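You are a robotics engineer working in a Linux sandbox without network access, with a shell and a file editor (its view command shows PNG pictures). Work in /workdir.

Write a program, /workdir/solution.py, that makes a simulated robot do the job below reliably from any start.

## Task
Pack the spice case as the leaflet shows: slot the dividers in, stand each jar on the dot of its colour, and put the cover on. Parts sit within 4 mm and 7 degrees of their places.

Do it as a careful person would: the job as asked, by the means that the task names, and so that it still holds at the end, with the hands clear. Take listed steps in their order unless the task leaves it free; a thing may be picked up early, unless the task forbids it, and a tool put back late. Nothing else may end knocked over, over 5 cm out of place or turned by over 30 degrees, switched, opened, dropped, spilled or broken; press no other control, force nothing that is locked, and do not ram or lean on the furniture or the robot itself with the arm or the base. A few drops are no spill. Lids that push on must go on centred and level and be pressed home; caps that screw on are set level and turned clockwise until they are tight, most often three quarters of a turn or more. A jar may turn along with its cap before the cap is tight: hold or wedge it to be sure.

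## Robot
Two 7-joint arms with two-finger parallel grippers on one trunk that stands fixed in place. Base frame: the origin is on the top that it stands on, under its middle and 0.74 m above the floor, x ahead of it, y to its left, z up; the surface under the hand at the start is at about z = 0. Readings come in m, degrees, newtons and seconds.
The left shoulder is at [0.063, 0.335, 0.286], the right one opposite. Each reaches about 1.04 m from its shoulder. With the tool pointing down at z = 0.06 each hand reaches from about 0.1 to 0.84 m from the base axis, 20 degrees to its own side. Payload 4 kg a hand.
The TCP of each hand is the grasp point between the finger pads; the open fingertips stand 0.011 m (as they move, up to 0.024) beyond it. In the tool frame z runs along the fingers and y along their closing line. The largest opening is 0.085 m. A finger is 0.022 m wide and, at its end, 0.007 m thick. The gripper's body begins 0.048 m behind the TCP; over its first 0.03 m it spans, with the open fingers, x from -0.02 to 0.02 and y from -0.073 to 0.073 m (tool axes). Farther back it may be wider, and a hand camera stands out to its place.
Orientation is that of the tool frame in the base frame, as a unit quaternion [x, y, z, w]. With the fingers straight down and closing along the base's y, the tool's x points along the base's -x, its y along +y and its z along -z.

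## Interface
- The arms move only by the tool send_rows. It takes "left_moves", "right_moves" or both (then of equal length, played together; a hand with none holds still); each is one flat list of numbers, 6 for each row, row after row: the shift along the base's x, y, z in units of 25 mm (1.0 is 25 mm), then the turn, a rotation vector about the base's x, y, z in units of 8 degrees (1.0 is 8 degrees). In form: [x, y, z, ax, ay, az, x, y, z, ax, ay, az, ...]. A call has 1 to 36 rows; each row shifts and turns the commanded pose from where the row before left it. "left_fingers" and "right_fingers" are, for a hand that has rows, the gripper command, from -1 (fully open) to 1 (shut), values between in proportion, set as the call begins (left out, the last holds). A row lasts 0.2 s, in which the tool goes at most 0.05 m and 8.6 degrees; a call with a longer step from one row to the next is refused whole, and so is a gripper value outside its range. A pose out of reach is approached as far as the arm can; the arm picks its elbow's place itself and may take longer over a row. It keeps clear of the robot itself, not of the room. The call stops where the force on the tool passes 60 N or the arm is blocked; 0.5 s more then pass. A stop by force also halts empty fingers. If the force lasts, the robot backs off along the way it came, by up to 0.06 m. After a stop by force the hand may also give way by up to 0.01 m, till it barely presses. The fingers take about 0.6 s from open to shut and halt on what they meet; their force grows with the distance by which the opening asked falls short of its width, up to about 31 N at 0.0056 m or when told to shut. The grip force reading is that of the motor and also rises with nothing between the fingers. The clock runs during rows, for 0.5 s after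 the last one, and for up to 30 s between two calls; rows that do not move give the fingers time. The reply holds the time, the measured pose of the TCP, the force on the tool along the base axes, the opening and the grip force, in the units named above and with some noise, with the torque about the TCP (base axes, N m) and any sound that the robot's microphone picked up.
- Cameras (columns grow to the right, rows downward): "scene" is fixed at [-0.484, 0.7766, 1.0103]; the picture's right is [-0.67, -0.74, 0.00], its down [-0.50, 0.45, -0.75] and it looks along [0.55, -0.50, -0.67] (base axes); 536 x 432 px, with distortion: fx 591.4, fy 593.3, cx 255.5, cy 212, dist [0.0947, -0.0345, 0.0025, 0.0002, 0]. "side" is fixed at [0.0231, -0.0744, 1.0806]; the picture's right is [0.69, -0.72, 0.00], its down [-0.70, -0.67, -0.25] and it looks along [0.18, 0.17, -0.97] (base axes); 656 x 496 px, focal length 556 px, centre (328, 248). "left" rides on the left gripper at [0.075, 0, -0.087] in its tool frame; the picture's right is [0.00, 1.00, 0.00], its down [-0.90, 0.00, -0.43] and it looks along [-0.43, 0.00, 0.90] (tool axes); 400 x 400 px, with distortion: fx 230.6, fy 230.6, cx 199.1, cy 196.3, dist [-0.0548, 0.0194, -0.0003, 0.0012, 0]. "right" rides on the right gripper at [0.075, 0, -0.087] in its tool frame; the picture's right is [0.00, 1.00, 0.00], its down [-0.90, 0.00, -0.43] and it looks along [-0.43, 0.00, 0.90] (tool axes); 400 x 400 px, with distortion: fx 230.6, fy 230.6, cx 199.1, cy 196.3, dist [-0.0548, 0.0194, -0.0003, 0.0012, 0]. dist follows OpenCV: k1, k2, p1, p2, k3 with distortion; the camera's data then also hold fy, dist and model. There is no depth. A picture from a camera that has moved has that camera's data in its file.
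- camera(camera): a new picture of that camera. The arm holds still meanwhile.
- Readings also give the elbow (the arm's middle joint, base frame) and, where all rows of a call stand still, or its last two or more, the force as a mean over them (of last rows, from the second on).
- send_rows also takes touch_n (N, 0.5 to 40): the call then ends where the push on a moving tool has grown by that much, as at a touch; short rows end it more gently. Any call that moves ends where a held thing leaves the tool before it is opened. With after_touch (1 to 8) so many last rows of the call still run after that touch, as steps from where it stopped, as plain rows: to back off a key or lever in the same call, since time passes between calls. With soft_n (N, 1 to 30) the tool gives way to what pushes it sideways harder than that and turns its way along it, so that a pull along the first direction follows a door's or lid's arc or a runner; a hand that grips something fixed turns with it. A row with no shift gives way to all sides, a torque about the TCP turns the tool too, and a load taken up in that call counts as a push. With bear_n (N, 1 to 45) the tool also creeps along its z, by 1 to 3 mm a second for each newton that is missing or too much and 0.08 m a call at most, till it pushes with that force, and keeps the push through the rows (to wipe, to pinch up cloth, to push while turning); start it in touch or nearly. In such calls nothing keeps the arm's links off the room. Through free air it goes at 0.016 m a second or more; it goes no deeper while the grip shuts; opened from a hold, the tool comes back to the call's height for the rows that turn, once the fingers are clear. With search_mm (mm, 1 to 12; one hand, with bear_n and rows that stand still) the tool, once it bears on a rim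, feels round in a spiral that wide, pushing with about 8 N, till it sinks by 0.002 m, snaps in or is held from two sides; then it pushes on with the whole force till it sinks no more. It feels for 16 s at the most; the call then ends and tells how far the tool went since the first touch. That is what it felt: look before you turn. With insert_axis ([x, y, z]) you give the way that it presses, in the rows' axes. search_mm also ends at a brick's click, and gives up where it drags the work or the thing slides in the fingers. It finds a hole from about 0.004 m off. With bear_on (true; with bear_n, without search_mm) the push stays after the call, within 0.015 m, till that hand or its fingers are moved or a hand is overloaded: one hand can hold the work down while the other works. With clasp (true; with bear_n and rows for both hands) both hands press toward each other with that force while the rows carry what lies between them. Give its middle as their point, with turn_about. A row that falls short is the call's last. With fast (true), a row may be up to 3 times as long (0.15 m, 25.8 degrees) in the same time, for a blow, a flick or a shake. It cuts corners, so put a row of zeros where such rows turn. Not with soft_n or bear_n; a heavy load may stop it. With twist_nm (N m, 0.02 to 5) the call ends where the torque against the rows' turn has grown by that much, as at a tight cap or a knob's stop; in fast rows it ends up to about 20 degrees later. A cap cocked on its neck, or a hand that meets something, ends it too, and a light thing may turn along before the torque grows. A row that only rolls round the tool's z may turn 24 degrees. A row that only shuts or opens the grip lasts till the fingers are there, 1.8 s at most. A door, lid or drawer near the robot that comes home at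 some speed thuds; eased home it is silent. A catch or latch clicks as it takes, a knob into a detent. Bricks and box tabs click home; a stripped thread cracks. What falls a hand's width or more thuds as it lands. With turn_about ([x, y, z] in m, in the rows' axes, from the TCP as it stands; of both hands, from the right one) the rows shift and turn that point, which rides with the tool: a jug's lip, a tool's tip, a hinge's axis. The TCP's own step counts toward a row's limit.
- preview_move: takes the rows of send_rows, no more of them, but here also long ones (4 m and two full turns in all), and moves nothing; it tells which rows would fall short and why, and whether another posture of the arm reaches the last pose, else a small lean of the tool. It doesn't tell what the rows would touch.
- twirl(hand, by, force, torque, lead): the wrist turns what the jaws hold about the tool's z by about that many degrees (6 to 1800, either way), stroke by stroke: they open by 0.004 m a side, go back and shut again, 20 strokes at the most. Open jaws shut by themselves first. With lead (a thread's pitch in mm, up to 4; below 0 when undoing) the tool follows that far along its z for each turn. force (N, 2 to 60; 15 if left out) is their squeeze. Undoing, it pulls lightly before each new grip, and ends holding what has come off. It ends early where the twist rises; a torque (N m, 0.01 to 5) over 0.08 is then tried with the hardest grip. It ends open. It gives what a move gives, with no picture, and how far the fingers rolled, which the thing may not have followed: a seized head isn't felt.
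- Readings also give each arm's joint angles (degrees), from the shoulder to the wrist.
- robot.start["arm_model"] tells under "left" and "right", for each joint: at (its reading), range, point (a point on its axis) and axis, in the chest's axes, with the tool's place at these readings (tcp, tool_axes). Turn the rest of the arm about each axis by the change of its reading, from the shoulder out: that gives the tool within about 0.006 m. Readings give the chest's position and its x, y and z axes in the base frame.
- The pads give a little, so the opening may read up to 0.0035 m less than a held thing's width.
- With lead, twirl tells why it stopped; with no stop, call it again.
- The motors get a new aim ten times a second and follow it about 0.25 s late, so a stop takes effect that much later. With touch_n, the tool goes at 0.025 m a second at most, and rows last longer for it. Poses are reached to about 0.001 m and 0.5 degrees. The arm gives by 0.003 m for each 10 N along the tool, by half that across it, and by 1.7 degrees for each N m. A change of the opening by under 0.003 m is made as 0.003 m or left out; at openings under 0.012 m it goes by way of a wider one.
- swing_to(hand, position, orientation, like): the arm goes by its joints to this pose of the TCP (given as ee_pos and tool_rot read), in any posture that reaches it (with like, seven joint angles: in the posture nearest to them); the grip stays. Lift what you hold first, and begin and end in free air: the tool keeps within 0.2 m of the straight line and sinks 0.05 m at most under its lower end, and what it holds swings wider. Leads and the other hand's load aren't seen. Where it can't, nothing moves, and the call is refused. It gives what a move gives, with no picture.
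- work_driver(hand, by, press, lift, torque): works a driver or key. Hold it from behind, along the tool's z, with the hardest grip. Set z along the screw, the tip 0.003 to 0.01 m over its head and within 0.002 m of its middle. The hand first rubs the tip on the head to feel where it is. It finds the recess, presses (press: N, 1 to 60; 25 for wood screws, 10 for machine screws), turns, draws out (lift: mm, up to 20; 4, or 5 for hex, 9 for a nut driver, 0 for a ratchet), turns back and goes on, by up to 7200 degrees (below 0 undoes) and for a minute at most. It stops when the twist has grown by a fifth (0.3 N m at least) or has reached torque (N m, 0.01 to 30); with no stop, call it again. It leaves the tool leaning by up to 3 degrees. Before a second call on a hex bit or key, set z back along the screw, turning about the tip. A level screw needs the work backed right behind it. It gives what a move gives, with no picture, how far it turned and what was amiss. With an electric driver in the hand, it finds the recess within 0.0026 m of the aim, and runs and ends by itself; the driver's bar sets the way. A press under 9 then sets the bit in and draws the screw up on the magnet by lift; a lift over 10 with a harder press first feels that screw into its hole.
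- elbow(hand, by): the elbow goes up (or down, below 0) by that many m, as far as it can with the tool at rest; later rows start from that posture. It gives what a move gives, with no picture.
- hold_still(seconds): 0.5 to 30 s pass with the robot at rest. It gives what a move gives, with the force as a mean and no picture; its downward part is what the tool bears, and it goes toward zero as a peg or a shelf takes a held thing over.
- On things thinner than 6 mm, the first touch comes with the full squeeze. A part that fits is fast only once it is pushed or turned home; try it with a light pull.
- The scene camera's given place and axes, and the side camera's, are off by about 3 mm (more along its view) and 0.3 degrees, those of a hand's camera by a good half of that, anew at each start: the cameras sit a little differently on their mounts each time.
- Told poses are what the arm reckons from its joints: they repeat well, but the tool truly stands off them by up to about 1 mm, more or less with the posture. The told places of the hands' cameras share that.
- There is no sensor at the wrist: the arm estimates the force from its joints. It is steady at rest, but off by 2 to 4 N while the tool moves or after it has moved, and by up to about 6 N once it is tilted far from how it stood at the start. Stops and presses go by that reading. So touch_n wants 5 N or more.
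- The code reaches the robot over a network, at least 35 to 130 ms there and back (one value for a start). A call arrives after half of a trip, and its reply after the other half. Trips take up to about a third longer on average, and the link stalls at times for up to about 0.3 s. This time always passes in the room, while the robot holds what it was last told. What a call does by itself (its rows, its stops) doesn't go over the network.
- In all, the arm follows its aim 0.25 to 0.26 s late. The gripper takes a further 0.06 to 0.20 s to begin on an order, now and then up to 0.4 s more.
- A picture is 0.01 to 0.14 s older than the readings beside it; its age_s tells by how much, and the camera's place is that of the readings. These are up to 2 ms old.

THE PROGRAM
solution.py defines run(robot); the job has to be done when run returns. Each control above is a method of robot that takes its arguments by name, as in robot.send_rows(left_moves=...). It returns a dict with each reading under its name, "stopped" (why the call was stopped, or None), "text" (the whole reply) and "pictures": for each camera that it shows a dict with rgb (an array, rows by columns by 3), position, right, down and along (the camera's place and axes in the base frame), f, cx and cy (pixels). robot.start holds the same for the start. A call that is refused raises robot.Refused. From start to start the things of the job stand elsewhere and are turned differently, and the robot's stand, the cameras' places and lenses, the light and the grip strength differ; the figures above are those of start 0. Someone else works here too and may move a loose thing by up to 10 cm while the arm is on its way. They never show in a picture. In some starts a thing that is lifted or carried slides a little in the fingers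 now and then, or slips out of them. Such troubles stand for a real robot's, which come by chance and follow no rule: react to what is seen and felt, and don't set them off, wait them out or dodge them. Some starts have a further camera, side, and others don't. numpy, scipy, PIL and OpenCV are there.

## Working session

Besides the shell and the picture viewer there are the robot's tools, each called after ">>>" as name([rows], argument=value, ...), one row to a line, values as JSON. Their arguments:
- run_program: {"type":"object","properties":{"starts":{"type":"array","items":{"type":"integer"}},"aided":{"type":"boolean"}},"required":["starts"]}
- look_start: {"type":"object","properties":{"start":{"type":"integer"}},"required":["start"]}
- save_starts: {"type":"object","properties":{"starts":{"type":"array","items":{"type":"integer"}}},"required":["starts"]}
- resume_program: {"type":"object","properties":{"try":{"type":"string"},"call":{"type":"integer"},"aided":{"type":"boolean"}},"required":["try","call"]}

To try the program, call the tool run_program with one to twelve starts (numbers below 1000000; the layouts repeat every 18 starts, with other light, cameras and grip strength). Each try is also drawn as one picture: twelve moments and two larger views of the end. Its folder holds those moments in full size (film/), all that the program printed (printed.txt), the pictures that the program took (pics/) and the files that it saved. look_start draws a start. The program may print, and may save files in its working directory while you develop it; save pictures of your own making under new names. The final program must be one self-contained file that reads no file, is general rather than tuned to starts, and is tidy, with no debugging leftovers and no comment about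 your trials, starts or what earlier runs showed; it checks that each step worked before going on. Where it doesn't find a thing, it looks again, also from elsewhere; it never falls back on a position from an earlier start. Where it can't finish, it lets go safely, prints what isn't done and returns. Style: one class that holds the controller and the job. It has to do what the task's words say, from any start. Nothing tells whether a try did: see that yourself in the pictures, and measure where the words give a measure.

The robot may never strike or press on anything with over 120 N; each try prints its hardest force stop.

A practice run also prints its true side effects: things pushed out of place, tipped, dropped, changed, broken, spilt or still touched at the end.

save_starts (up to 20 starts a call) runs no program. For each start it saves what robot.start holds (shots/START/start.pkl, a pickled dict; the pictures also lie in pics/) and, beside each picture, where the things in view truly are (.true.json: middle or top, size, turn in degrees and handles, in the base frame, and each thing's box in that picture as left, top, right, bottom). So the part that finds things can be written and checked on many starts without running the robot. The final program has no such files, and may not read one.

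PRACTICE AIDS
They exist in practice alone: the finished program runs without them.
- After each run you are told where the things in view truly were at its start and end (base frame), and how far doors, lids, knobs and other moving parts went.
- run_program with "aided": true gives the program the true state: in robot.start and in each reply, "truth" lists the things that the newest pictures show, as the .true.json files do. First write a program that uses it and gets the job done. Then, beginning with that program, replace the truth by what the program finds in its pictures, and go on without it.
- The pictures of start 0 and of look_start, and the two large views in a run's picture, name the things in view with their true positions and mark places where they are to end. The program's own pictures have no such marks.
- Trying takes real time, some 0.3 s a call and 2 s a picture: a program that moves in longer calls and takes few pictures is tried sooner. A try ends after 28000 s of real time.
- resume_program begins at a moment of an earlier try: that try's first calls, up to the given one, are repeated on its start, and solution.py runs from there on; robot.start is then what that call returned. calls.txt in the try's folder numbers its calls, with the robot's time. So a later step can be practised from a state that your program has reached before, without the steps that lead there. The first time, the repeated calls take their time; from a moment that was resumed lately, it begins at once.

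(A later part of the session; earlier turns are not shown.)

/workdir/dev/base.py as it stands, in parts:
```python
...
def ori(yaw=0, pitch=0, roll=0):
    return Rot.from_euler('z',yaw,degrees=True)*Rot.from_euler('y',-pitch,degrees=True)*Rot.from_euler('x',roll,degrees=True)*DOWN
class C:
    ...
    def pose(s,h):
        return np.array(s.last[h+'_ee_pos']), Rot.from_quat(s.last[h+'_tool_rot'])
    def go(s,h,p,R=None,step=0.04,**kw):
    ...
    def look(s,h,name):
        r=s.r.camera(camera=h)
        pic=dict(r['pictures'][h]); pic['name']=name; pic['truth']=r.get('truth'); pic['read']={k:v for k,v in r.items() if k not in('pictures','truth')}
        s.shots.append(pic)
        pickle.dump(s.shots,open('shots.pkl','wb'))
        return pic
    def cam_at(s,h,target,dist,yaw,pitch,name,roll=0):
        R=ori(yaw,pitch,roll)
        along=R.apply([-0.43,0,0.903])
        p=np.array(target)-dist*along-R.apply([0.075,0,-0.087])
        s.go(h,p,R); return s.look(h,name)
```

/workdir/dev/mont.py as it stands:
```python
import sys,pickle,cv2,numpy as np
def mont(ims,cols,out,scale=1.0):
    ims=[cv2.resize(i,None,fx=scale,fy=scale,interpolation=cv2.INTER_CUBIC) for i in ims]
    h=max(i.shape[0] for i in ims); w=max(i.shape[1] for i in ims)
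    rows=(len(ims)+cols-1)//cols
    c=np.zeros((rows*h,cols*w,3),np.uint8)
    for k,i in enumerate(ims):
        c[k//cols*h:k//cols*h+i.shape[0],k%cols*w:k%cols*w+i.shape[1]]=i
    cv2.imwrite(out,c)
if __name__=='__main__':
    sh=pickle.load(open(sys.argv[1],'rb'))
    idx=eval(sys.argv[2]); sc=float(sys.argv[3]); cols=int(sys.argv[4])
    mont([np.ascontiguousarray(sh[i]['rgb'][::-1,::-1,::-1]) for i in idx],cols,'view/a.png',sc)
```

View /workdir/view/b.png

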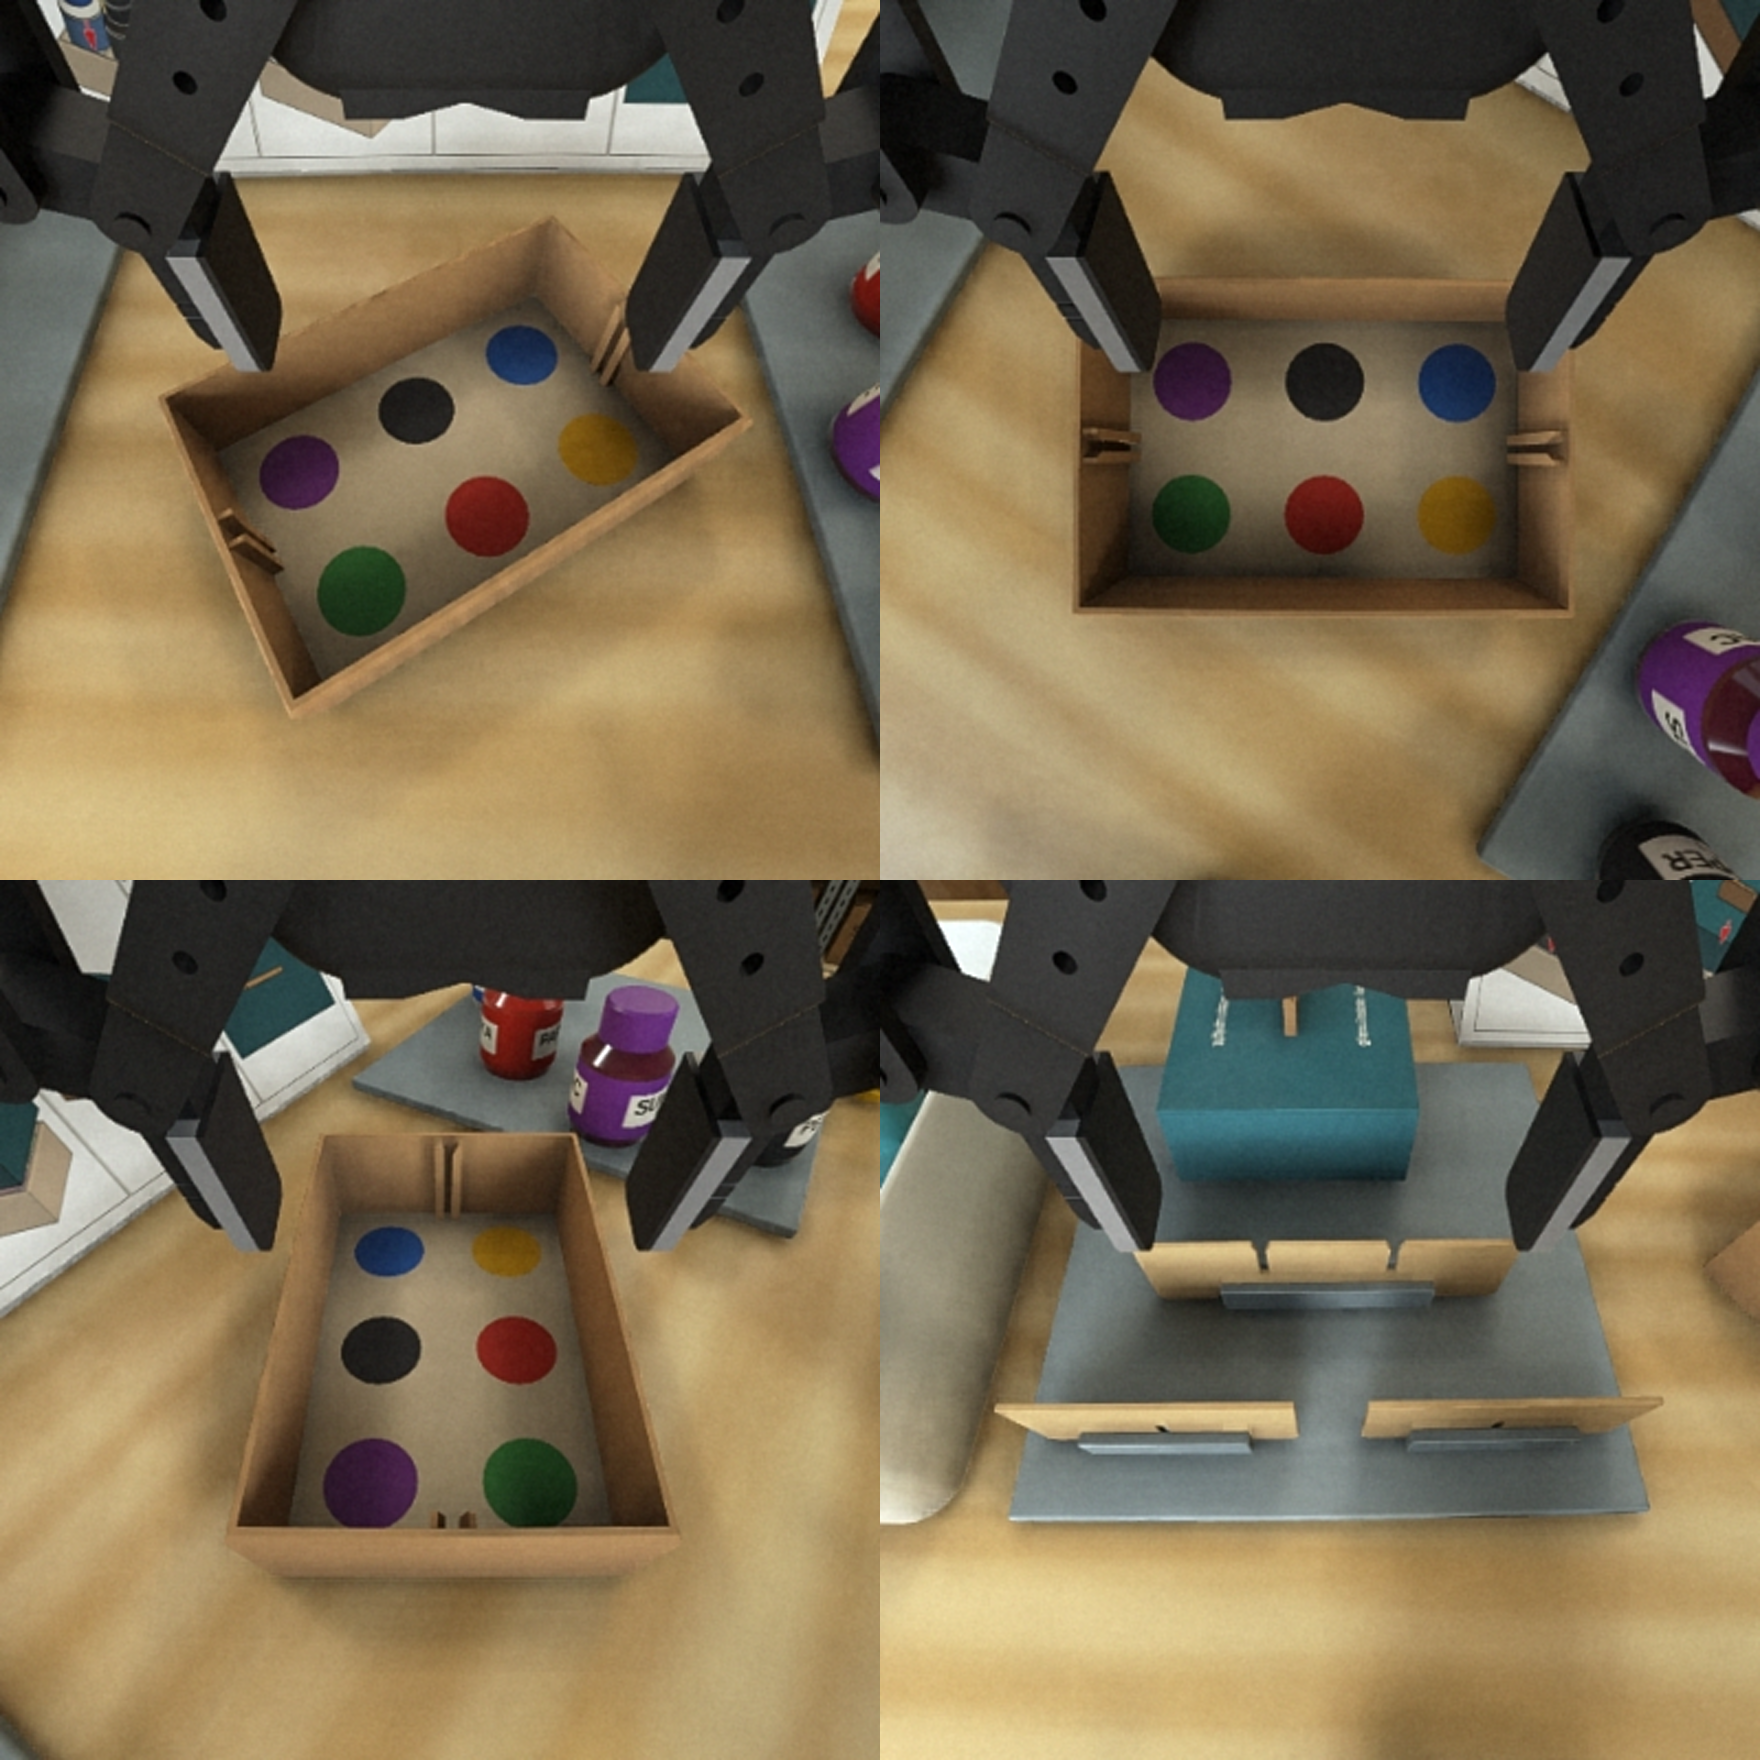

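View /workdir/view/a.png

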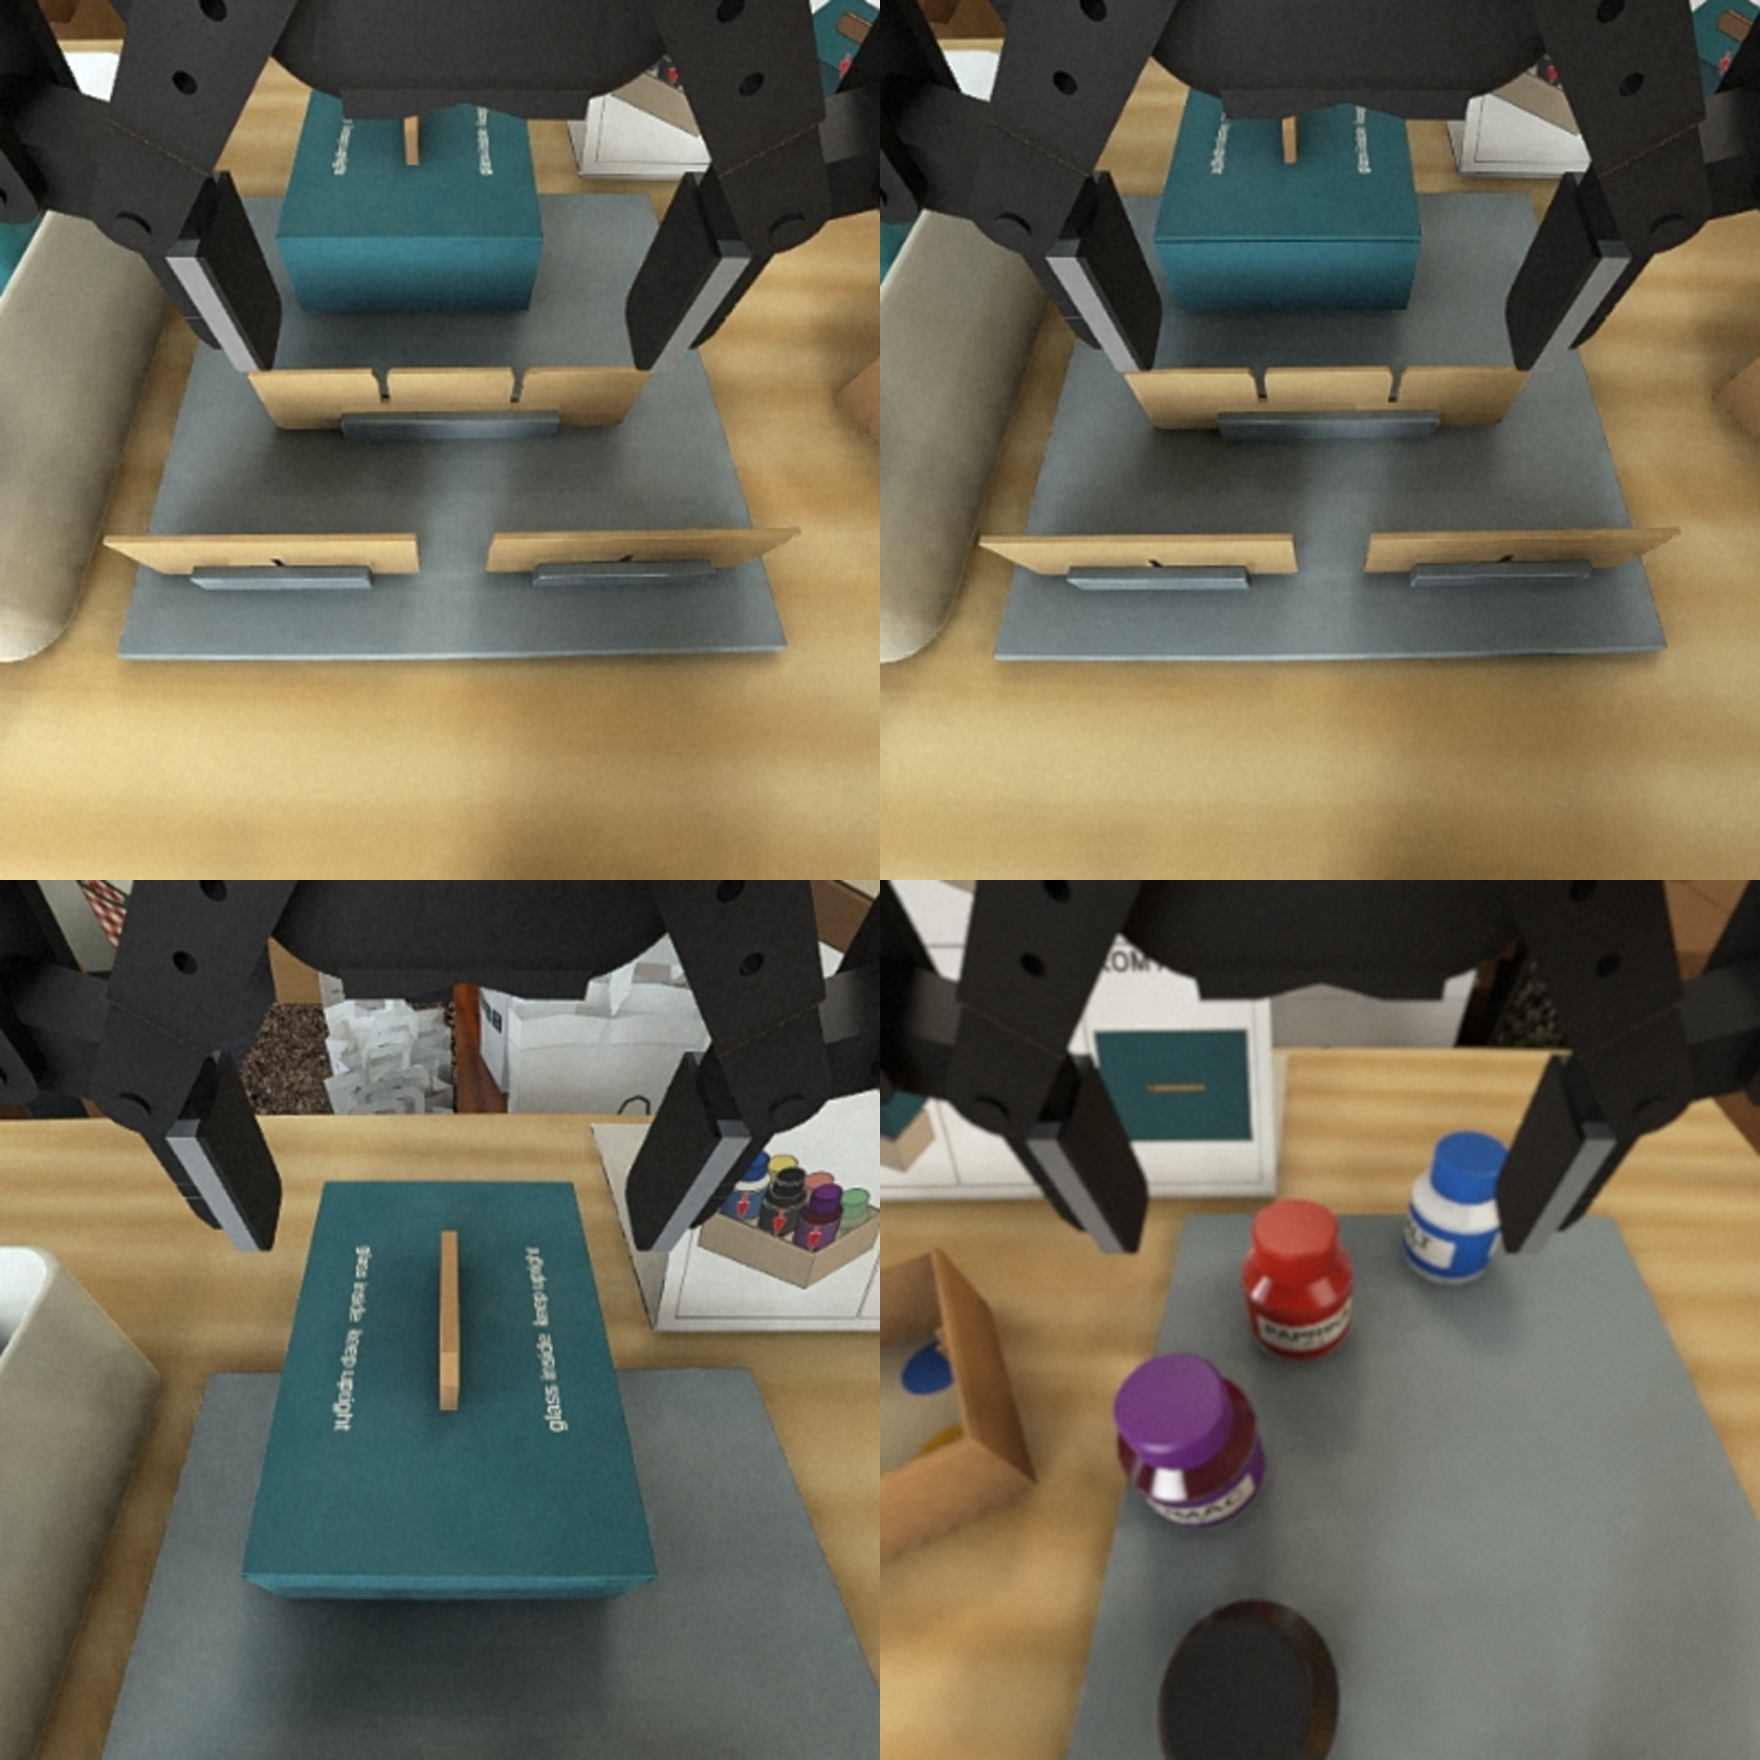

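```bash
cd /workdir; cat dev/base.py > solution.py; cat >> solution.py <<'EOF'
def prev(c,h,way):
    p0,R0=c.pose(h); rows=[]
    for p,R in way:
        rows+=list((np.array(p)-p0)/0.025)+list((R*R0.inv()).as_rotvec(degrees=True)/8); p0=np.array(p);R0=R
    t=time.time()
    try:
        r=c.r.preview_move(**{h+'_moves':[float(v) for v in rows]})
        print('PREV',round(time.time()-t,2),{k:v for k,v in r.items() if k not in('truth',)})
    except c.r.Refused as e: print('refused',e)
def run(robot):
    c=C(robot); T=time.time()
    prev(c,'right',[([0.35,-0.25,0.3],ori()),([0.3,-0.2,0.06],ori())])
    prev(c,'right',[([0.35,-0.25,0.3],ori()),([0.184,-0.273,0.2],ori()),([0.184,-0.273,0.06],ori())])
    prev(c,'right',[([0.35,-0.1,0.3],ori()),([0.11,-0.0,0.2],ori()),([0.11,-0.0,0.06],ori())])
    prev(c,'right',[([0.35,-0.3,0.3],ori(-90)),([0.35,-0.3,0.3],ori(-170))])
    prev(c,'right',[([0.45,0.4,0.3],ori())])
    for h,p in(('left',[0.35,0.3,0.33]),('right',[0.35,-0.25,0.33])):
        t=time.time(); c.go(h,p,ori()); print('t',time.time()-t)
    r=robot.elbow(hand='left',by=0.3); print(r['text'].replace('\n',' | ')); c.last=r
    t=time.time()
    r=robot.swing_to(hand='left',position=[0.35,0.15,0.33],orientation=list(ori(180).as_quat()),like=[30,10,0,100,0,80,0]); print(r['text'].replace('\n',' | '),time.time()-t); c.last=r
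    print([ (t['name'],t['centre']) for t in r.get('truth',[])][:3])
    t=time.time(); c.cam_at('left',[0.0,0.0,0.1],0.4,180,20,'mast1'); print('t',time.time()-t)
    c.cam_at('left',[0.0,0.0,0.2],0.35,225,45,'mast2')
    c.go('left',[0.35,0.15,0.3],ori(200))
    c.go('left',[0.35,0.15,0.25],ori(270,40))
    c.go('right',[0.35,-0.1,0.2],ori(0))
    c.cam_at('left',[0.35,-0.1,0.27],0.3,270,60,'grip1')
    c.go('right',[0.35,-0.1,0.2],ori(90))
    c.look('left','grip2')
    for g in(-0.5,0,0.1,0.5,0.8,0.9,1,0.7,0):
        r=robot.send_rows(right_moves=[0]*6,right_fingers=g); print(g,r['right_grip_width'],r['right_finger_force'],r['clock'])
        if g in(0.1,1): c.look('left','grip3'); c.look('right','own')
    r=robot.send_rows(right_moves=[0]*6,right_fingers=-1)
    for i in range(3):
        r=robot.send_rows(right_moves=[0.04,0,0,0,0,0]); print(r['right_ee_pos'],r['right_tool_rot'],r['clock'])
    for i in range(3):
        r=robot.send_rows(right_moves=[0.0,0,0,0,0,0]); print(r['right_ee_pos'],r['right_tool_rot'],r['clock'])
    print('total',time.time()-T)
EOF
```

```text
(no output)
```

>>> run_program(starts=[0], aided=true)

```text
start 0: the program ran to its end; ended at 45 s after 40 calls; force stops 0; side effects: none; picture: runs/004_start0/film.png
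truly, at the start (base frame, m): spice case middle [0.323, 0.063, 0.025], turned 121.0 degrees; long divider middle [0.307, 0.373, 0.031], turned -90.0 degrees; cross divider middle [0.237, 0.44, 0.031], turned -90.0 degrees; cross divider middle [0.238, 0.304, 0.031], turned -90.0 degrees; turmeric jar middle [0.184, -0.273, 0.04], turned 110.0 degrees; paprika jar middle [0.399, -0.159, 0.044], turned 17.0 degrees; mint jar middle [0.111, -0.008, 0.035], turned -18.0 degrees; salt jar middle [0.45, -0.242, 0.044], turned -73.0 degrees; pepper jar middle [0.24, -0.15, 0.044], turned 3.0 degrees; sumac jar middle [0.32, -0.121, 0.044], turned -180.0 degrees; spice case cover middle [0.472, 0.391, 0.047], turned 0.0 degrees; spice case leaflet middle [0.605, 0.07, 0.133], turned -90.0 degrees; jar board middle [0.345, -0.22, 0.005], turned -90.0 degrees; divider board middle [0.342, 0.373, 0.013], turned -90.0 degrees; teal t-shirt middle [0.363, 0.654, 0.04], its own corners (two of the hem, then the upper outer ends) [[0.424, 0.68, 0.005], [0.373, 0.633, 0.005], [0.257, 0.666, 0.005], [0.339, 0.694, 0.005]], the middle of its top edge [0.348, 0.673, 0.083], 17% lying open; clothes basket middle [0.345, 0.642, 0.045], turned -90.0 degrees
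truly, at the end (base frame, m): spice case middle [0.323, 0.063, 0.025], turned 121.0 degrees; long divider middle [0.307, 0.373, 0.031], turned -90.0 degrees; cross divider middle [0.237, 0.44, 0.031], turned -90.0 degrees; cross divider middle [0.238, 0.304, 0.031], turned -90.0 degrees; turmeric jar middle [0.184, -0.273, 0.04], turned 110.0 degrees; paprika jar middle [0.399, -0.159, 0.044], turned 17.0 degrees; mint jar middle [0.111, -0.008, 0.035], turned -18.0 degrees; salt jar middle [0.45, -0.242, 0.044], turned -73.0 degrees; pepper jar middle [0.24, -0.15, 0.044], turned 3.0 degrees; sumac jar middle [0.32, -0.121, 0.044], turned -180.0 degrees; spice case cover middle [0.472, 0.391, 0.047], turned 0.0 degrees; jar board middle [0.345, -0.22, 0.005], turned -90.0 degrees; spice case leaflet middle [0.605, 0.07, 0.133], turned -90.0 degrees; divider board middle [0.342, 0.373, 0.013], turned -90.0 degrees
bow: [0.0548, -0.3359, 0.707] | chest position: [0.0, -0.0, 0.2857] | chest axes: [[1.0, 0.0, 0.0], [0.0, 1.0, 0.0], [0.0, 0.0, 1.0]]
clock: 13.1 | left_ee_pos: [0.3493, 0.1498, 0.3297] | left_tool_rot: [1.0, -0.001, -0.001, 0.001] | left_force: [0.1, 1.3, -1.7] | left_torque: [-0.1, 0.13, -0.06] | left_grip_width: 0.0852 | left_finger_force: 0.1 | left_joint angles: [50.5, 4.3, 20.6, 98.1, -1.6, 77.9, -29.4] | left_elbow: [0.0862, 0.308, 0.7049] | right_ee_pos: [0.3499, -0.2501, 0.3303] | right_tool_rot: [0.0, 1.0, 0.0, 0.0] | right_force: [-1.1, -0.2, 0.3] | right_torque: [0.01, 0.03, -0.05] | right_grip_width: 0.0852 | right_finger_force: 0.0 | right_joint angles: [-1.1, -0.5, -16.0, 102.7, -0.1, 77.8, 165.1] | right_elbow: [0.0548, -0.3359, 0.707] | chest position: [0.0, -0.0, 0.2857] | chest axes: [[1.0, 0.0, 0.0], [0.0, 1.0, 0.0], [0.0, 0.0, 1.0]] 5.608190536499023
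[('spice case', [0.323, 0.063, 0.025]), ('long divider', [0.307, 0.373, 0.031]), ('cross divider', [0.237, 0.44, 0.031])]
go left [ 0.1849 -0.      0.3245] err mm [1.3 0.5 0.2] deg [ 0.13 -0.42  0.09] None [] [62.1, 13.3, 9.1, 91.3, -17.5, 87.9, -50.7]
t 2.765446901321411
go left [0.1523 0.1523 0.3086] err mm [-0.1  0.3 -0.2] deg [-0.51  0.03  0.27] None [] [34.4, -2.5, 29.3, 127.3, -32.5, 87.6, -39.5]
go left [0.35 0.15 0.3 ] err mm [-0.1 -0.4 -0.5] deg [ 0.36 -0.05 -0.08] None [] [46.0, 5.6, 15.7, 102.3, -1.2, 72.5, -50.0]
go left [0.35 0.15 0.25] err mm [ 0.2 -0.6  1. ] deg [-0.2   0.06  0.15] None [] [22.0, 8.5, 29.5, 125.6, -50.3, 64.6, -52.8]
go right [ 0.35 -0.1   0.2 ] err mm [ 0.  -0.2 -0.8] deg [-0.11  0.11  0.  ] None [] [18.3, 17.8, -25.3, 109.0, 9.2, 55.3, 132.2]
go left [0.35   0.0863 0.3152] err mm [-0.2 -0.4 -0.3] deg [ 0.2  -0.15 -0.1 ] None [] [21.6, 10.8, 30.8, 127.3, -66.9, 77.6, -43.1]
go right [ 0.35 -0.1   0.2 ] err mm [ 1.2  0.8 -0.1] deg [0.41 0.24 0.16] None [] [-12.3, 52.5, -93.9, 107.8, 52.8, 81.8, 176.0]
-0.5 0.064 0.2 29.9
0 0.0424 0.1 31.0
0.1 0.0384 0.1 32.3
0.5 0.0212 0.1 33.4
0.8 0.0085 0.0 34.5
0.9 0.004 0.0 35.7
1 0.0 25.1 36.9
0.7 0.0127 0.1 38.0
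0 0.0428 0.2 39.2
[0.3517, -0.0994, 0.1996] [0.708, -0.707, -0.001, 0.0] 41.1
[0.352, -0.0993, 0.1999] [0.708, -0.707, -0.001, -0.001] 41.8
[0.3535, -0.0991, 0.1997] [0.708, -0.707, -0.001, 0.0] 42.6
[0.3535, -0.0991, 0.1995] [0.708, -0.707, -0.001, -0.001] 43.3
[0.3535, -0.0991, 0.1996] [0.708, -0.707, -0.001, -0.001] 44.1
[0.3535, -0.0991, 0.1996] [0.708, -0.707, -0.001, -0.001] 44.8
total 37.096200704574585
```

>>> save_starts(starts=[18,19,20,21,22,23,24,25,1000,1001,1002,1003,50000,50001,50002,50003,777777,777778,777779,777780])

```text
shots/18: start.pkl, pics/000_scene.true.json, pics/000_right.true.json, pics/000_left.true.json, pics/000_side.true.json
shots/19: start.pkl, pics/000_scene.true.json, pics/000_right.true.json, pics/000_left.true.json, pics/000_side.true.json
shots/20: start.pkl, pics/000_scene.true.json, pics/000_right.true.json, pics/000_left.true.json, pics/000_side.true.json
shots/21: start.pkl, pics/000_scene.true.json, pics/000_right.true.json, pics/000_left.true.json, pics/000_side.true.json
shots/22: start.pkl, pics/000_scene.true.json, pics/000_right.true.json, pics/000_left.true.json, pics/000_side.true.json
shots/23: start.pkl, pics/000_scene.true.json, pics/000_right.true.json, pics/000_left.true.json, pics/000_side.true.json
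shots/24: start.pkl, pics/000_scene.true.json, pics/000_right.true.json, pics/000_left.true.json, pics/000_side.true.json
shots/25: start.pkl, pics/000_scene.true.json, pics/000_right.true.json, pics/000_left.true.json, pics/000_side.true.json
shots/1000: start.pkl, pics/000_scene.true.json, pics/000_right.true.json, pics/000_left.true.json, pics/000_side.true.json
shots/1001: start.pkl, pics/000_scene.true.json, pics/000_right.true.json, pics/000_left.true.json, pics/000_side.true.json
shots/1002: start.pkl, pics/000_scene.true.json, pics/000_right.true.json, pics/000_left.true.json, pics/000_side.true.json
shots/1003: start.pkl, pics/000_scene.true.json, pics/000_right.true.json, pics/000_left.true.json, pics/000_side.true.json
shots/50000: start.pkl, pics/000_scene.true.json, pics/000_right.true.json, pics/000_left.true.json, pics/000_side.true.json
shots/50001: start.pkl, pics/000_scene.true.json, pics/000_right.true.json, pics/000_left.true.json, pics/000_side.true.json
shots/50002: start.pkl, pics/000_scene.true.json, pics/000_right.true.json, pics/000_left.true.json, pics/000_side.true.json
shots/50003: start.pkl, pics/000_scene.true.json, pics/000_right.true.json, pics/000_left.true.json, pics/000_side.true.json
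shots/777777: start.pkl, pics/000_scene.true.json, pics/000_right.true.json, pics/000_left.true.json, pics/000_side.true.json
shots/777778: start.pkl, pics/000_scene.true.json, pics/000_right.true.json, pics/000_left.true.json, pics/000_side.true.json
shots/777779: start.pkl, pics/000_scene.true.json, pics/000_right.true.json, pics/000_left.true.json, pics/000_side.true.json
shots/777780: start.pkl, pics/000_scene.true.json, pics/000_right.true.json, pics/000_left.true.json, pics/000_side.true.json
```

```bash
cd /workdir; grep -A1 -E "PREV|refused" runs/004_start0/printed.txt | cut -c1-900 | head -20; grep -E "^t |clock: [0-9.]* \|" runs/004_start0/printed.txt | cut -c1-330; python3 -c "
import json,glob,pickle
for s in [18,19,20,1000,50000,777777]:
    th={}
    for f in sorted(glob.glob(f'shots/{s}/pics/*.true.json')):
        for t in json.load(open(f))['things']:
            th[(t['name'],tuple(t['centre']))]=t
    d=pickle.load(open(f'shots/{s}/start.pkl','rb'))
    print('==',s,s%18,list(d['pictures']),d['left_ee_pos'],d['right_ee_pos'], d['pictures']['scene']['position'], d['pictures']['left']['f'], d['pictures']['left']['dist'])
    print([(t['name'][:6],t['centre'],t.get('yaw'),t.get('tilt')) for k,t in sorted(th.items()) if 'jar' in t['name'] or t['name']=='spice case'])
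"; python3 dev/mont.py runs/004_start0/shots.pkl "[0,1,2,3,4,6,5,7]" 1.2 4
```

```text
PREV 0.2 {'stopped': None, 'text': 'every row is in reach', 'every row is in reach': '', 'pictures': {}}
PREV 0.35 {'stopped': None, 'text': 'right hand would fall short: row 3 (row 3: joint 4 at its end (1 is at the shoulder); short by 0.121 m and 0.0 degrees; no clear posture reaches the last pose from here; it does with the tool turned by [-30.0, 0.0, 0.0] degrees about the base axes)', 'right hand would fall short': 'row 3 (row 3: joint 4 at its end (1 is at the shoulder); short by 0.121 m and 0.0 degrees; no clear posture reaches the last pose from here; it does with the tool turned by [-30.0, 0.0, 0.0] degrees about the base axes)', 'pictures': {}}
PREV 0.15 {'stopped': None, 'text': 'every row is in reach', 'every row is in reach': '', 'pictures': {}}
PREV 0.15 {'stopped': None, 'text': 'every row is in reach', 'every row is in reach': '', 'pictures': {}}
PREV 0.45 {'stopped': None, 'text': 'right hand would fall short: row 1 (row 1: joint 4 at its end (1 is at the shoulder); short by 0.191 m and 0.0 degrees; no clear posture reaches the last pose from here)', 'right hand would fall short': 'row 1 (row 1: joint 4 at its end (1 is at the shoulder); short by 0.191 m and 0.0 degrees; no clear posture reaches the last pose from here)', 'pictures': {}}
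go left [0.35 0.3  0.33] err mm [-0.2  0.4 -0.1] deg [ 0.11 -0.23 -0.11] None [] [100.8, 15.8, 115.9, 106.1, -14.4, 81.0, -161.7]
t 1.8917443752288818
t 1.2341768741607666
clock: 5.5 | left_ee_pos: [0.3498, 0.3006, 0.3301] | left_tool_rot: [0.001, 1.0, 0.0, 0.0] | left_force: [0.1, 0.6, -1.3] | left_torque: [0.11, -0.03, -0.04] | left_grip_width: 0.0852 | left_finger_force: 0.0 | left_joint angles: [106.4, 12.2, 117.4, 106.0, -11.0, 79.9, -166.5] | left_elbow: [0.0471, 0.2352, 0.6961] | left hand 
clock: 13.1 | left_ee_pos: [0.3493, 0.1498, 0.3297] | left_tool_rot: [1.0, -0.001, -0.001, 0.001] | left_force: [0.1, 1.3, -1.7] | left_torque: [-0.1, 0.13, -0.06] | left_grip_width: 0.0852 | left_finger_force: 0.1 | left_joint angles: [50.5, 4.3, 20.6, 98.1, -1.6, 77.9, -29.4] | left_elbow: [0.0862, 0.308, 0.7049] | right_ee_po
t 2.765446901321411
== 18 0 ['scene', 'right', 'left', 'side'] [0.4844, 0.377, 0.2627] [0.3751, -0.0184, 0.3119] [ 0.6666 -0.544   0.6791] 230.6 [-0.0548  0.0194 -0.0003  0.0012  0.    ]
[('jar bo', [0.345, -0.22, 0.005], -90.0, 0), ('mint j', [0.111, -0.008, 0.035], -18.0, 0), ('paprik', [0.399, -0.159, 0.044], 17.0, 0), ('pepper', [0.24, -0.15, 0.044], 3.0, 0), ('salt j', [0.45, -0.242, 0.044], -73.0, 0), ('spice ', [0.323, 0.063, 0.025], 121.0, 0), ('sumac ', [0.32, -0.121, 0.044], -180.0, 0), ('turmer', [0.184, -0.273, 0.04], 110.0, 14)]
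== 19 1 ['scene', 'right', 'left', 'side'] [0.4596, -0.0171, 0.358] [0.221, -0.6407, 0.3214] [1.0464 0.2138 0.6661] 230.6 [-0.0548  0.0194 -0.0003  0.0012  0.    ]
[('jar bo', [0.345, -0.37, 0.005], -90.0, 0), ('mint j', [0.374, -0.571, 0.035], 136.0, 0), ('paprik', [0.27, -0.314, 0.044], 51.0, 0), ('pepper', [0.345, -0.467, 0.044], -12.0, 0), ('salt j', [0.161, -0.518, 0.035], -169.0, 0), ('spice ', [0.347, -0.073, 0.025], -119.0, 0), ('sumac ', [0.154, -0.448, 0.025], 96.0, 90), ('turmer', [0.139, -0.151, 0.035], 105.0, 0)]
== 20 2 ['scene', 'right', 'left', 'side'] [0.4477, 0.1069, 0.2679] [0.4955, -0.429, 0.3362] [0.2932 0.6412 0.8713] 230.6 [-0.0548  0.0194 -0.0003  0.0012  0.    ]
[('jar bo', [0.343, -0.321, 0.005], -87.0, 0), ('mint j', [0.175, -0.21, 0.04], -104.0, 15), ('paprik', [0.357, -0.217, 0.044], -63.0, 0), ('pepper', [0.21, -0.376, 0.044], -168.0, 0), ('salt j', [0.433, -0.434, 0.044], -38.0, 0), ('spice ', [0.354, -0.023, 0.025], -32.0, 0), ('sumac ', [0.455, -0.197, 0.044], 81.0, 0), ('turmer', [0.269, -0.448, 0.044], -103.0, 0)]
== 1000 10 ['scene', 'right', 'left', 'side'] [0.4622, 0.2867, 0.2991] [0.3706, -0.061, 0.305] [-0.2293 -0.5274  0.9158] 230.6 [-0.0548  0.0194 -0.0003  0.0012  0.    ]
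[('jar bo', [0.329, -0.26, 0.005], -90.0, 0), ('mint j', [0.444, 0.091, 0.035], -2.0, 0), ('paprik', [0.239, -0.452, 0.035], -48.0, 0), ('pepper', [0.091, 0.094, 0.035], 156.0, 0), ('salt j', [0.124, -0.053, 0.035], -47.0, 0), ('spice ', [0.297, -0.005, 0.025], 165.0, 0), ('sumac ', [0.259, -0.195, 0.044], 151.0, 0), ('turmer', [0.375, -0.437, 0.035], -77.0, 0)]
== 50000 14 ['scene', 'right', 'left', 'side'] [0.442, 0.1268, 0.305] [0.4623, -0.2858, 0.3021] [ 1.1688 -0.029   1.1578] 230.6 [-0.0548  0.0194 -0.0003  0.0012  0.    ]
[('jar bo', [0.337, -0.407, 0.005], -91.0, 0), ('mint j', [0.246, -0.365, 0.044], 86.0, 0), ('paprik', [0.289, -0.533, 0.044], -40.0, 0), ('pepper', [0.363, -0.293, 0.044], -144.0, 0), ('salt j', [0.412, -0.515, 0.044], 67.0, 0), ('spice ', [0.364, -0.051, 0.025], -172.0, 0), ('sumac ', [0.205, -0.534, 0.044], 173.0, 0), ('turmer', [0.272, -0.191, 0.035], -174.0, 0)]
== 777777 15 ['scene', 'right', 'left', 'side'] [0.4556, 0.0634, 0.2681] [0.2591, -0.605, 0.2628] [1.0073 0.2469 0.7005] 230.6 [-0.0548  0.0194 -0.0003  0.0012  0.    ]
[('jar bo', [0.333, -0.326, 0.005], -91.0, 0), ('mint j', [0.492, -0.379, 0.04], -143.0, 15), ('paprik', [0.194, -0.422, 0.044], -153.0, 0), ('pepper', [0.209, -0.204, 0.044], -63.0, 0), ('salt j', [0.423, -0.458, 0.044], 12.0, 0), ('spice ', [0.309, -0.037, 0.025], 90.0, 0), ('sumac ', [0.214, -0.291, 0.044], 90.0, 0), ('turmer', [0.333, -0.408, 0.044], 147.0, 0)]
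```

View /workdir/view/a.png

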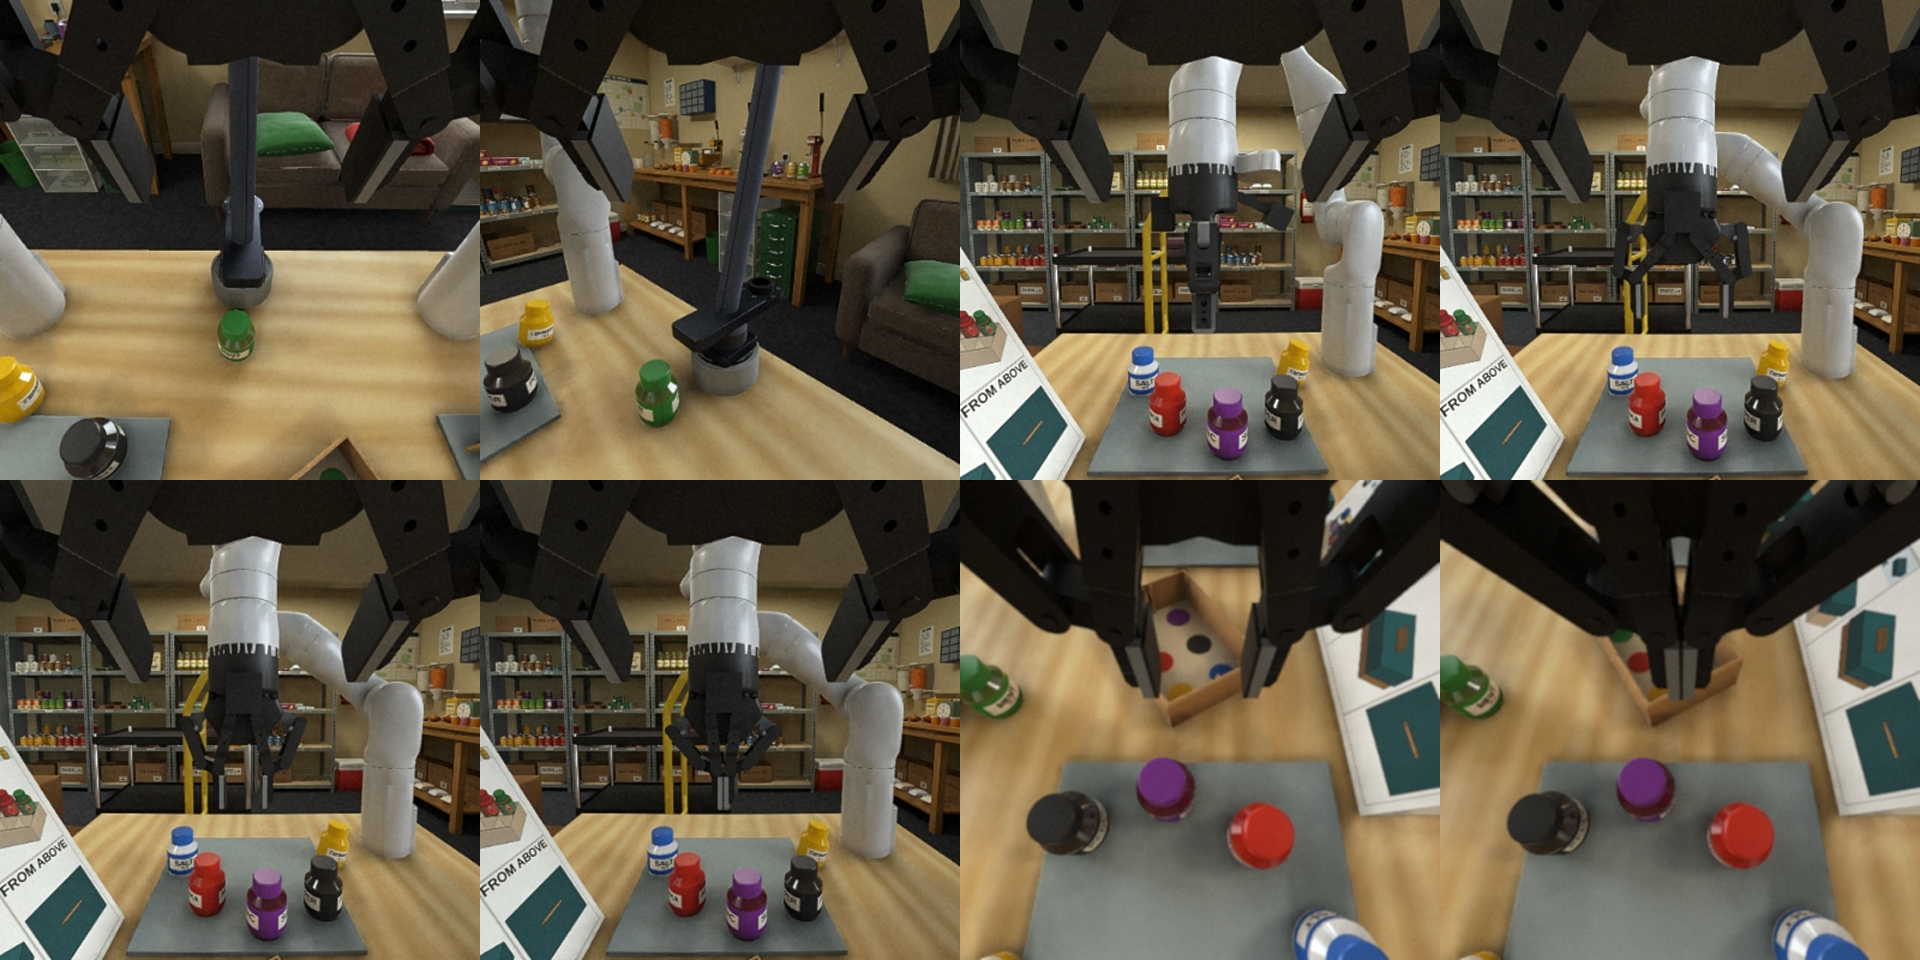

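```bash
cd /workdir; cat > dev/vis.py <<'EOF'
import numpy as np, cv2, pickle
from scipy.spatial.transform import Rotation as Rot
from scipy.optimize import least_squares
def camR(p): return np.array([p['right'],p['down'],p['along']]).T
def K(p): return np.array([[p['f'],0,p['cx']],[0,p.get('fy',p['f']),p['cy']],[0,0,1]])
def proj(p,X):
    X=(np.atleast_2d(X)-p['position'])@camR(p)
    return cv2.projectPoints(X.astype(float),np.zeros(3),np.zeros(3),K(p),np.array(p.get('dist',np.zeros(5)),float))[0][:,0]
def ray(p,uv):
    n=cv2.undistortPoints(np.array(uv,float).reshape(-1,1,2),K(p),np.array(p.get('dist',np.zeros(5)),float))[:,0]
    return np.c_[n,np.ones(len(n))]@camR(p).T
def onz(p,uv,z):
    d=ray(p,uv); return p['position']+d*((z-p['position'][2])/d[:,2:3])
def tri(ps,uvs):
    A=np.zeros((3,3));b=np.zeros(3)
    for p,uv in zip(ps,uvs):
        d=ray(p,uv)[0]; d/=np.linalg.norm(d); M=np.eye(3)-np.outer(d,d); A+=M; b+=M@p['position']
    return np.linalg.solve(A,b)
def plane(p,o,ex,ey,xr,yr,res,grid=None):
    xs=np.arange(xr[0],xr[1],res); ys=np.arange(yr[1],yr[0],-res)
    X=np.array(o)+xs[None,:,None]*np.array(ex)+ys[:,None,None]*np.array(ey)
    uv=proj(p,X.reshape(-1,3)).reshape(len(ys),len(xs),2).astype(np.float32)
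    im=cv2.remap(np.ascontiguousarray(p['rgb'][:,:,::-1]),uv[...,0],uv[...,1],cv2.INTER_CUBIC)
    if grid:
        for g in np.arange(np.ceil(xr[0]/grid),xr[1]/grid):
            u=int(round((g*grid-xr[0])/res)); cv2.line(im,(u,0),(u,8),(255,255,255),1); cv2.putText(im,str(int(round(g*grid*1000))),(u-8,20),0,0.35,(255,255,255))
        for g in np.arange(np.ceil(yr[0]/grid),yr[1]/grid):
            v=int(round((yr[1]-g*grid)/res)); cv2.line(im,(0,v),(8,v),(255,255,255),1); cv2.putText(im,str(int(round(g*grid*1000))),(10,v+4),0,0.35,(255,255,255))
    return im
EOF
cat > dev/m1.py <<'EOF'
import sys; sys.path.insert(0,'dev')
from vis import *
from mont import mont
sh=pickle.load(open('runs/003_start0/shots.pkl','rb'))
def M(u,v,s=2.2,ox=0,oy=0): return [399-((u-ox+0.5)/s-0.5),399-((v-oy+0.5)/s-0.5)]
dots={3:[(299,472),(416,410),(521,354),(361,590),(486,516),(597,450)],4:[(1192,381),(1324,381),(1457,381),(1191,513),(1324,514),(1457,514)],5:[(370,1484),(381,1350),(389,1251),(530,1482),(516,1349),(507,1251)]}
off={3:(0,0),4:(880,0),5:(0,880)}
P=np.array([tri([sh[i] for i in dots],[M(*dots[i][k],2.2,*off[i]) for i in dots]) for k in range(6)])
print(P, P.mean(0), np.linalg.norm(P[0]-P[2])/2,np.linalg.norm(P[3]-P[5])/2,np.linalg.norm(P[:3]-P[3:],axis=1))
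ex=(P[0]+P[3]-P[2]-P[5]); ex[2]=0; ex/=np.linalg.norm(ex); print(np.degrees(np.arctan2(ex[1],ex[0]))); ey=np.cross([0,0,1],ex)
c=P.mean(0)
ims=[plane(sh[4],[c[0],c[1],z],ex,ey,(-.095,.095),(-.065,.065),0.0002,0.01) for z in(c[2],c[2]+0.047)]
ims.append(plane(sh[5],c-ex*0.081,-ey,[0,0,1],(-.065,.065),(-.005,.055),0.0002,0.01))
ims.append(plane(sh[7],[0.3055,0.373,0.009],[0,-1,0],[0,0,1],(-.095,.095),(-.005,.055),0.0002,0.01))
mont(ims,2,'view/a.png')
m=pickle.load(open('runs/004_start0/shots.pkl','rb'))
f=lambda a,b:tri([m[0],m[1]],[M(*a,1.2),M(*b,1.2,480)])
print('bracket',f((220,282),(688,342)),f((267,282),(672,324)),'base',onz(m[0],M(242,308,1.2),0),onz(m[1],M(725,393,1.2,480),0),'pole',f((243,240),(728,308)))
for uv in[(728,308),(745,200),(768,70),(772,298),(760,283)]:
    d=ray(m[1],M(*uv,1.2,480))[0]; print(m[1]['position']+d*(-m[1]['position'][1]/d[1]))
EOF
python3 dev/m1.py
```

```text
[[ 3.18105005e-01  1.24442262e-01 -8.89949863e-04]
 [ 3.47769562e-01  7.45910469e-02 -2.14714260e-04]
 [ 3.77720020e-01  2.48031762e-02  3.01722672e-04]
 [ 2.68294309e-01  9.45609353e-02  4.73762048e-04]
 [ 2.97981546e-01  4.48803301e-02 -1.99606651e-05]
 [ 3.27600847e-01 -5.17561699e-03 -3.26282596e-04]] [ 3.22911882e-01  5.96836889e-02 -1.12570444e-04] 0.05805884407216242 0.05802000835577393 [0.05810214 0.0579794  0.05840423]
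120.81480167990706
bracket [ 0.03826051 -0.02836019  0.05487782] [0.10241593 0.02983516 0.14451552] base [[0.04817853 0.00440964 0.        ]] [[0.02793517 0.03552354 0.        ]] pole [-0.00571179  0.00534674  0.10300512]
[-0.01413691  0.          0.10039481]
[-4.53612597e-02  2.77555756e-17  2.50228995e-01]
[-0.08437866  0.          0.40858355]
[-0.1241641   0.          0.07055184]
[-0.08723562  0.          0.11308918]
```

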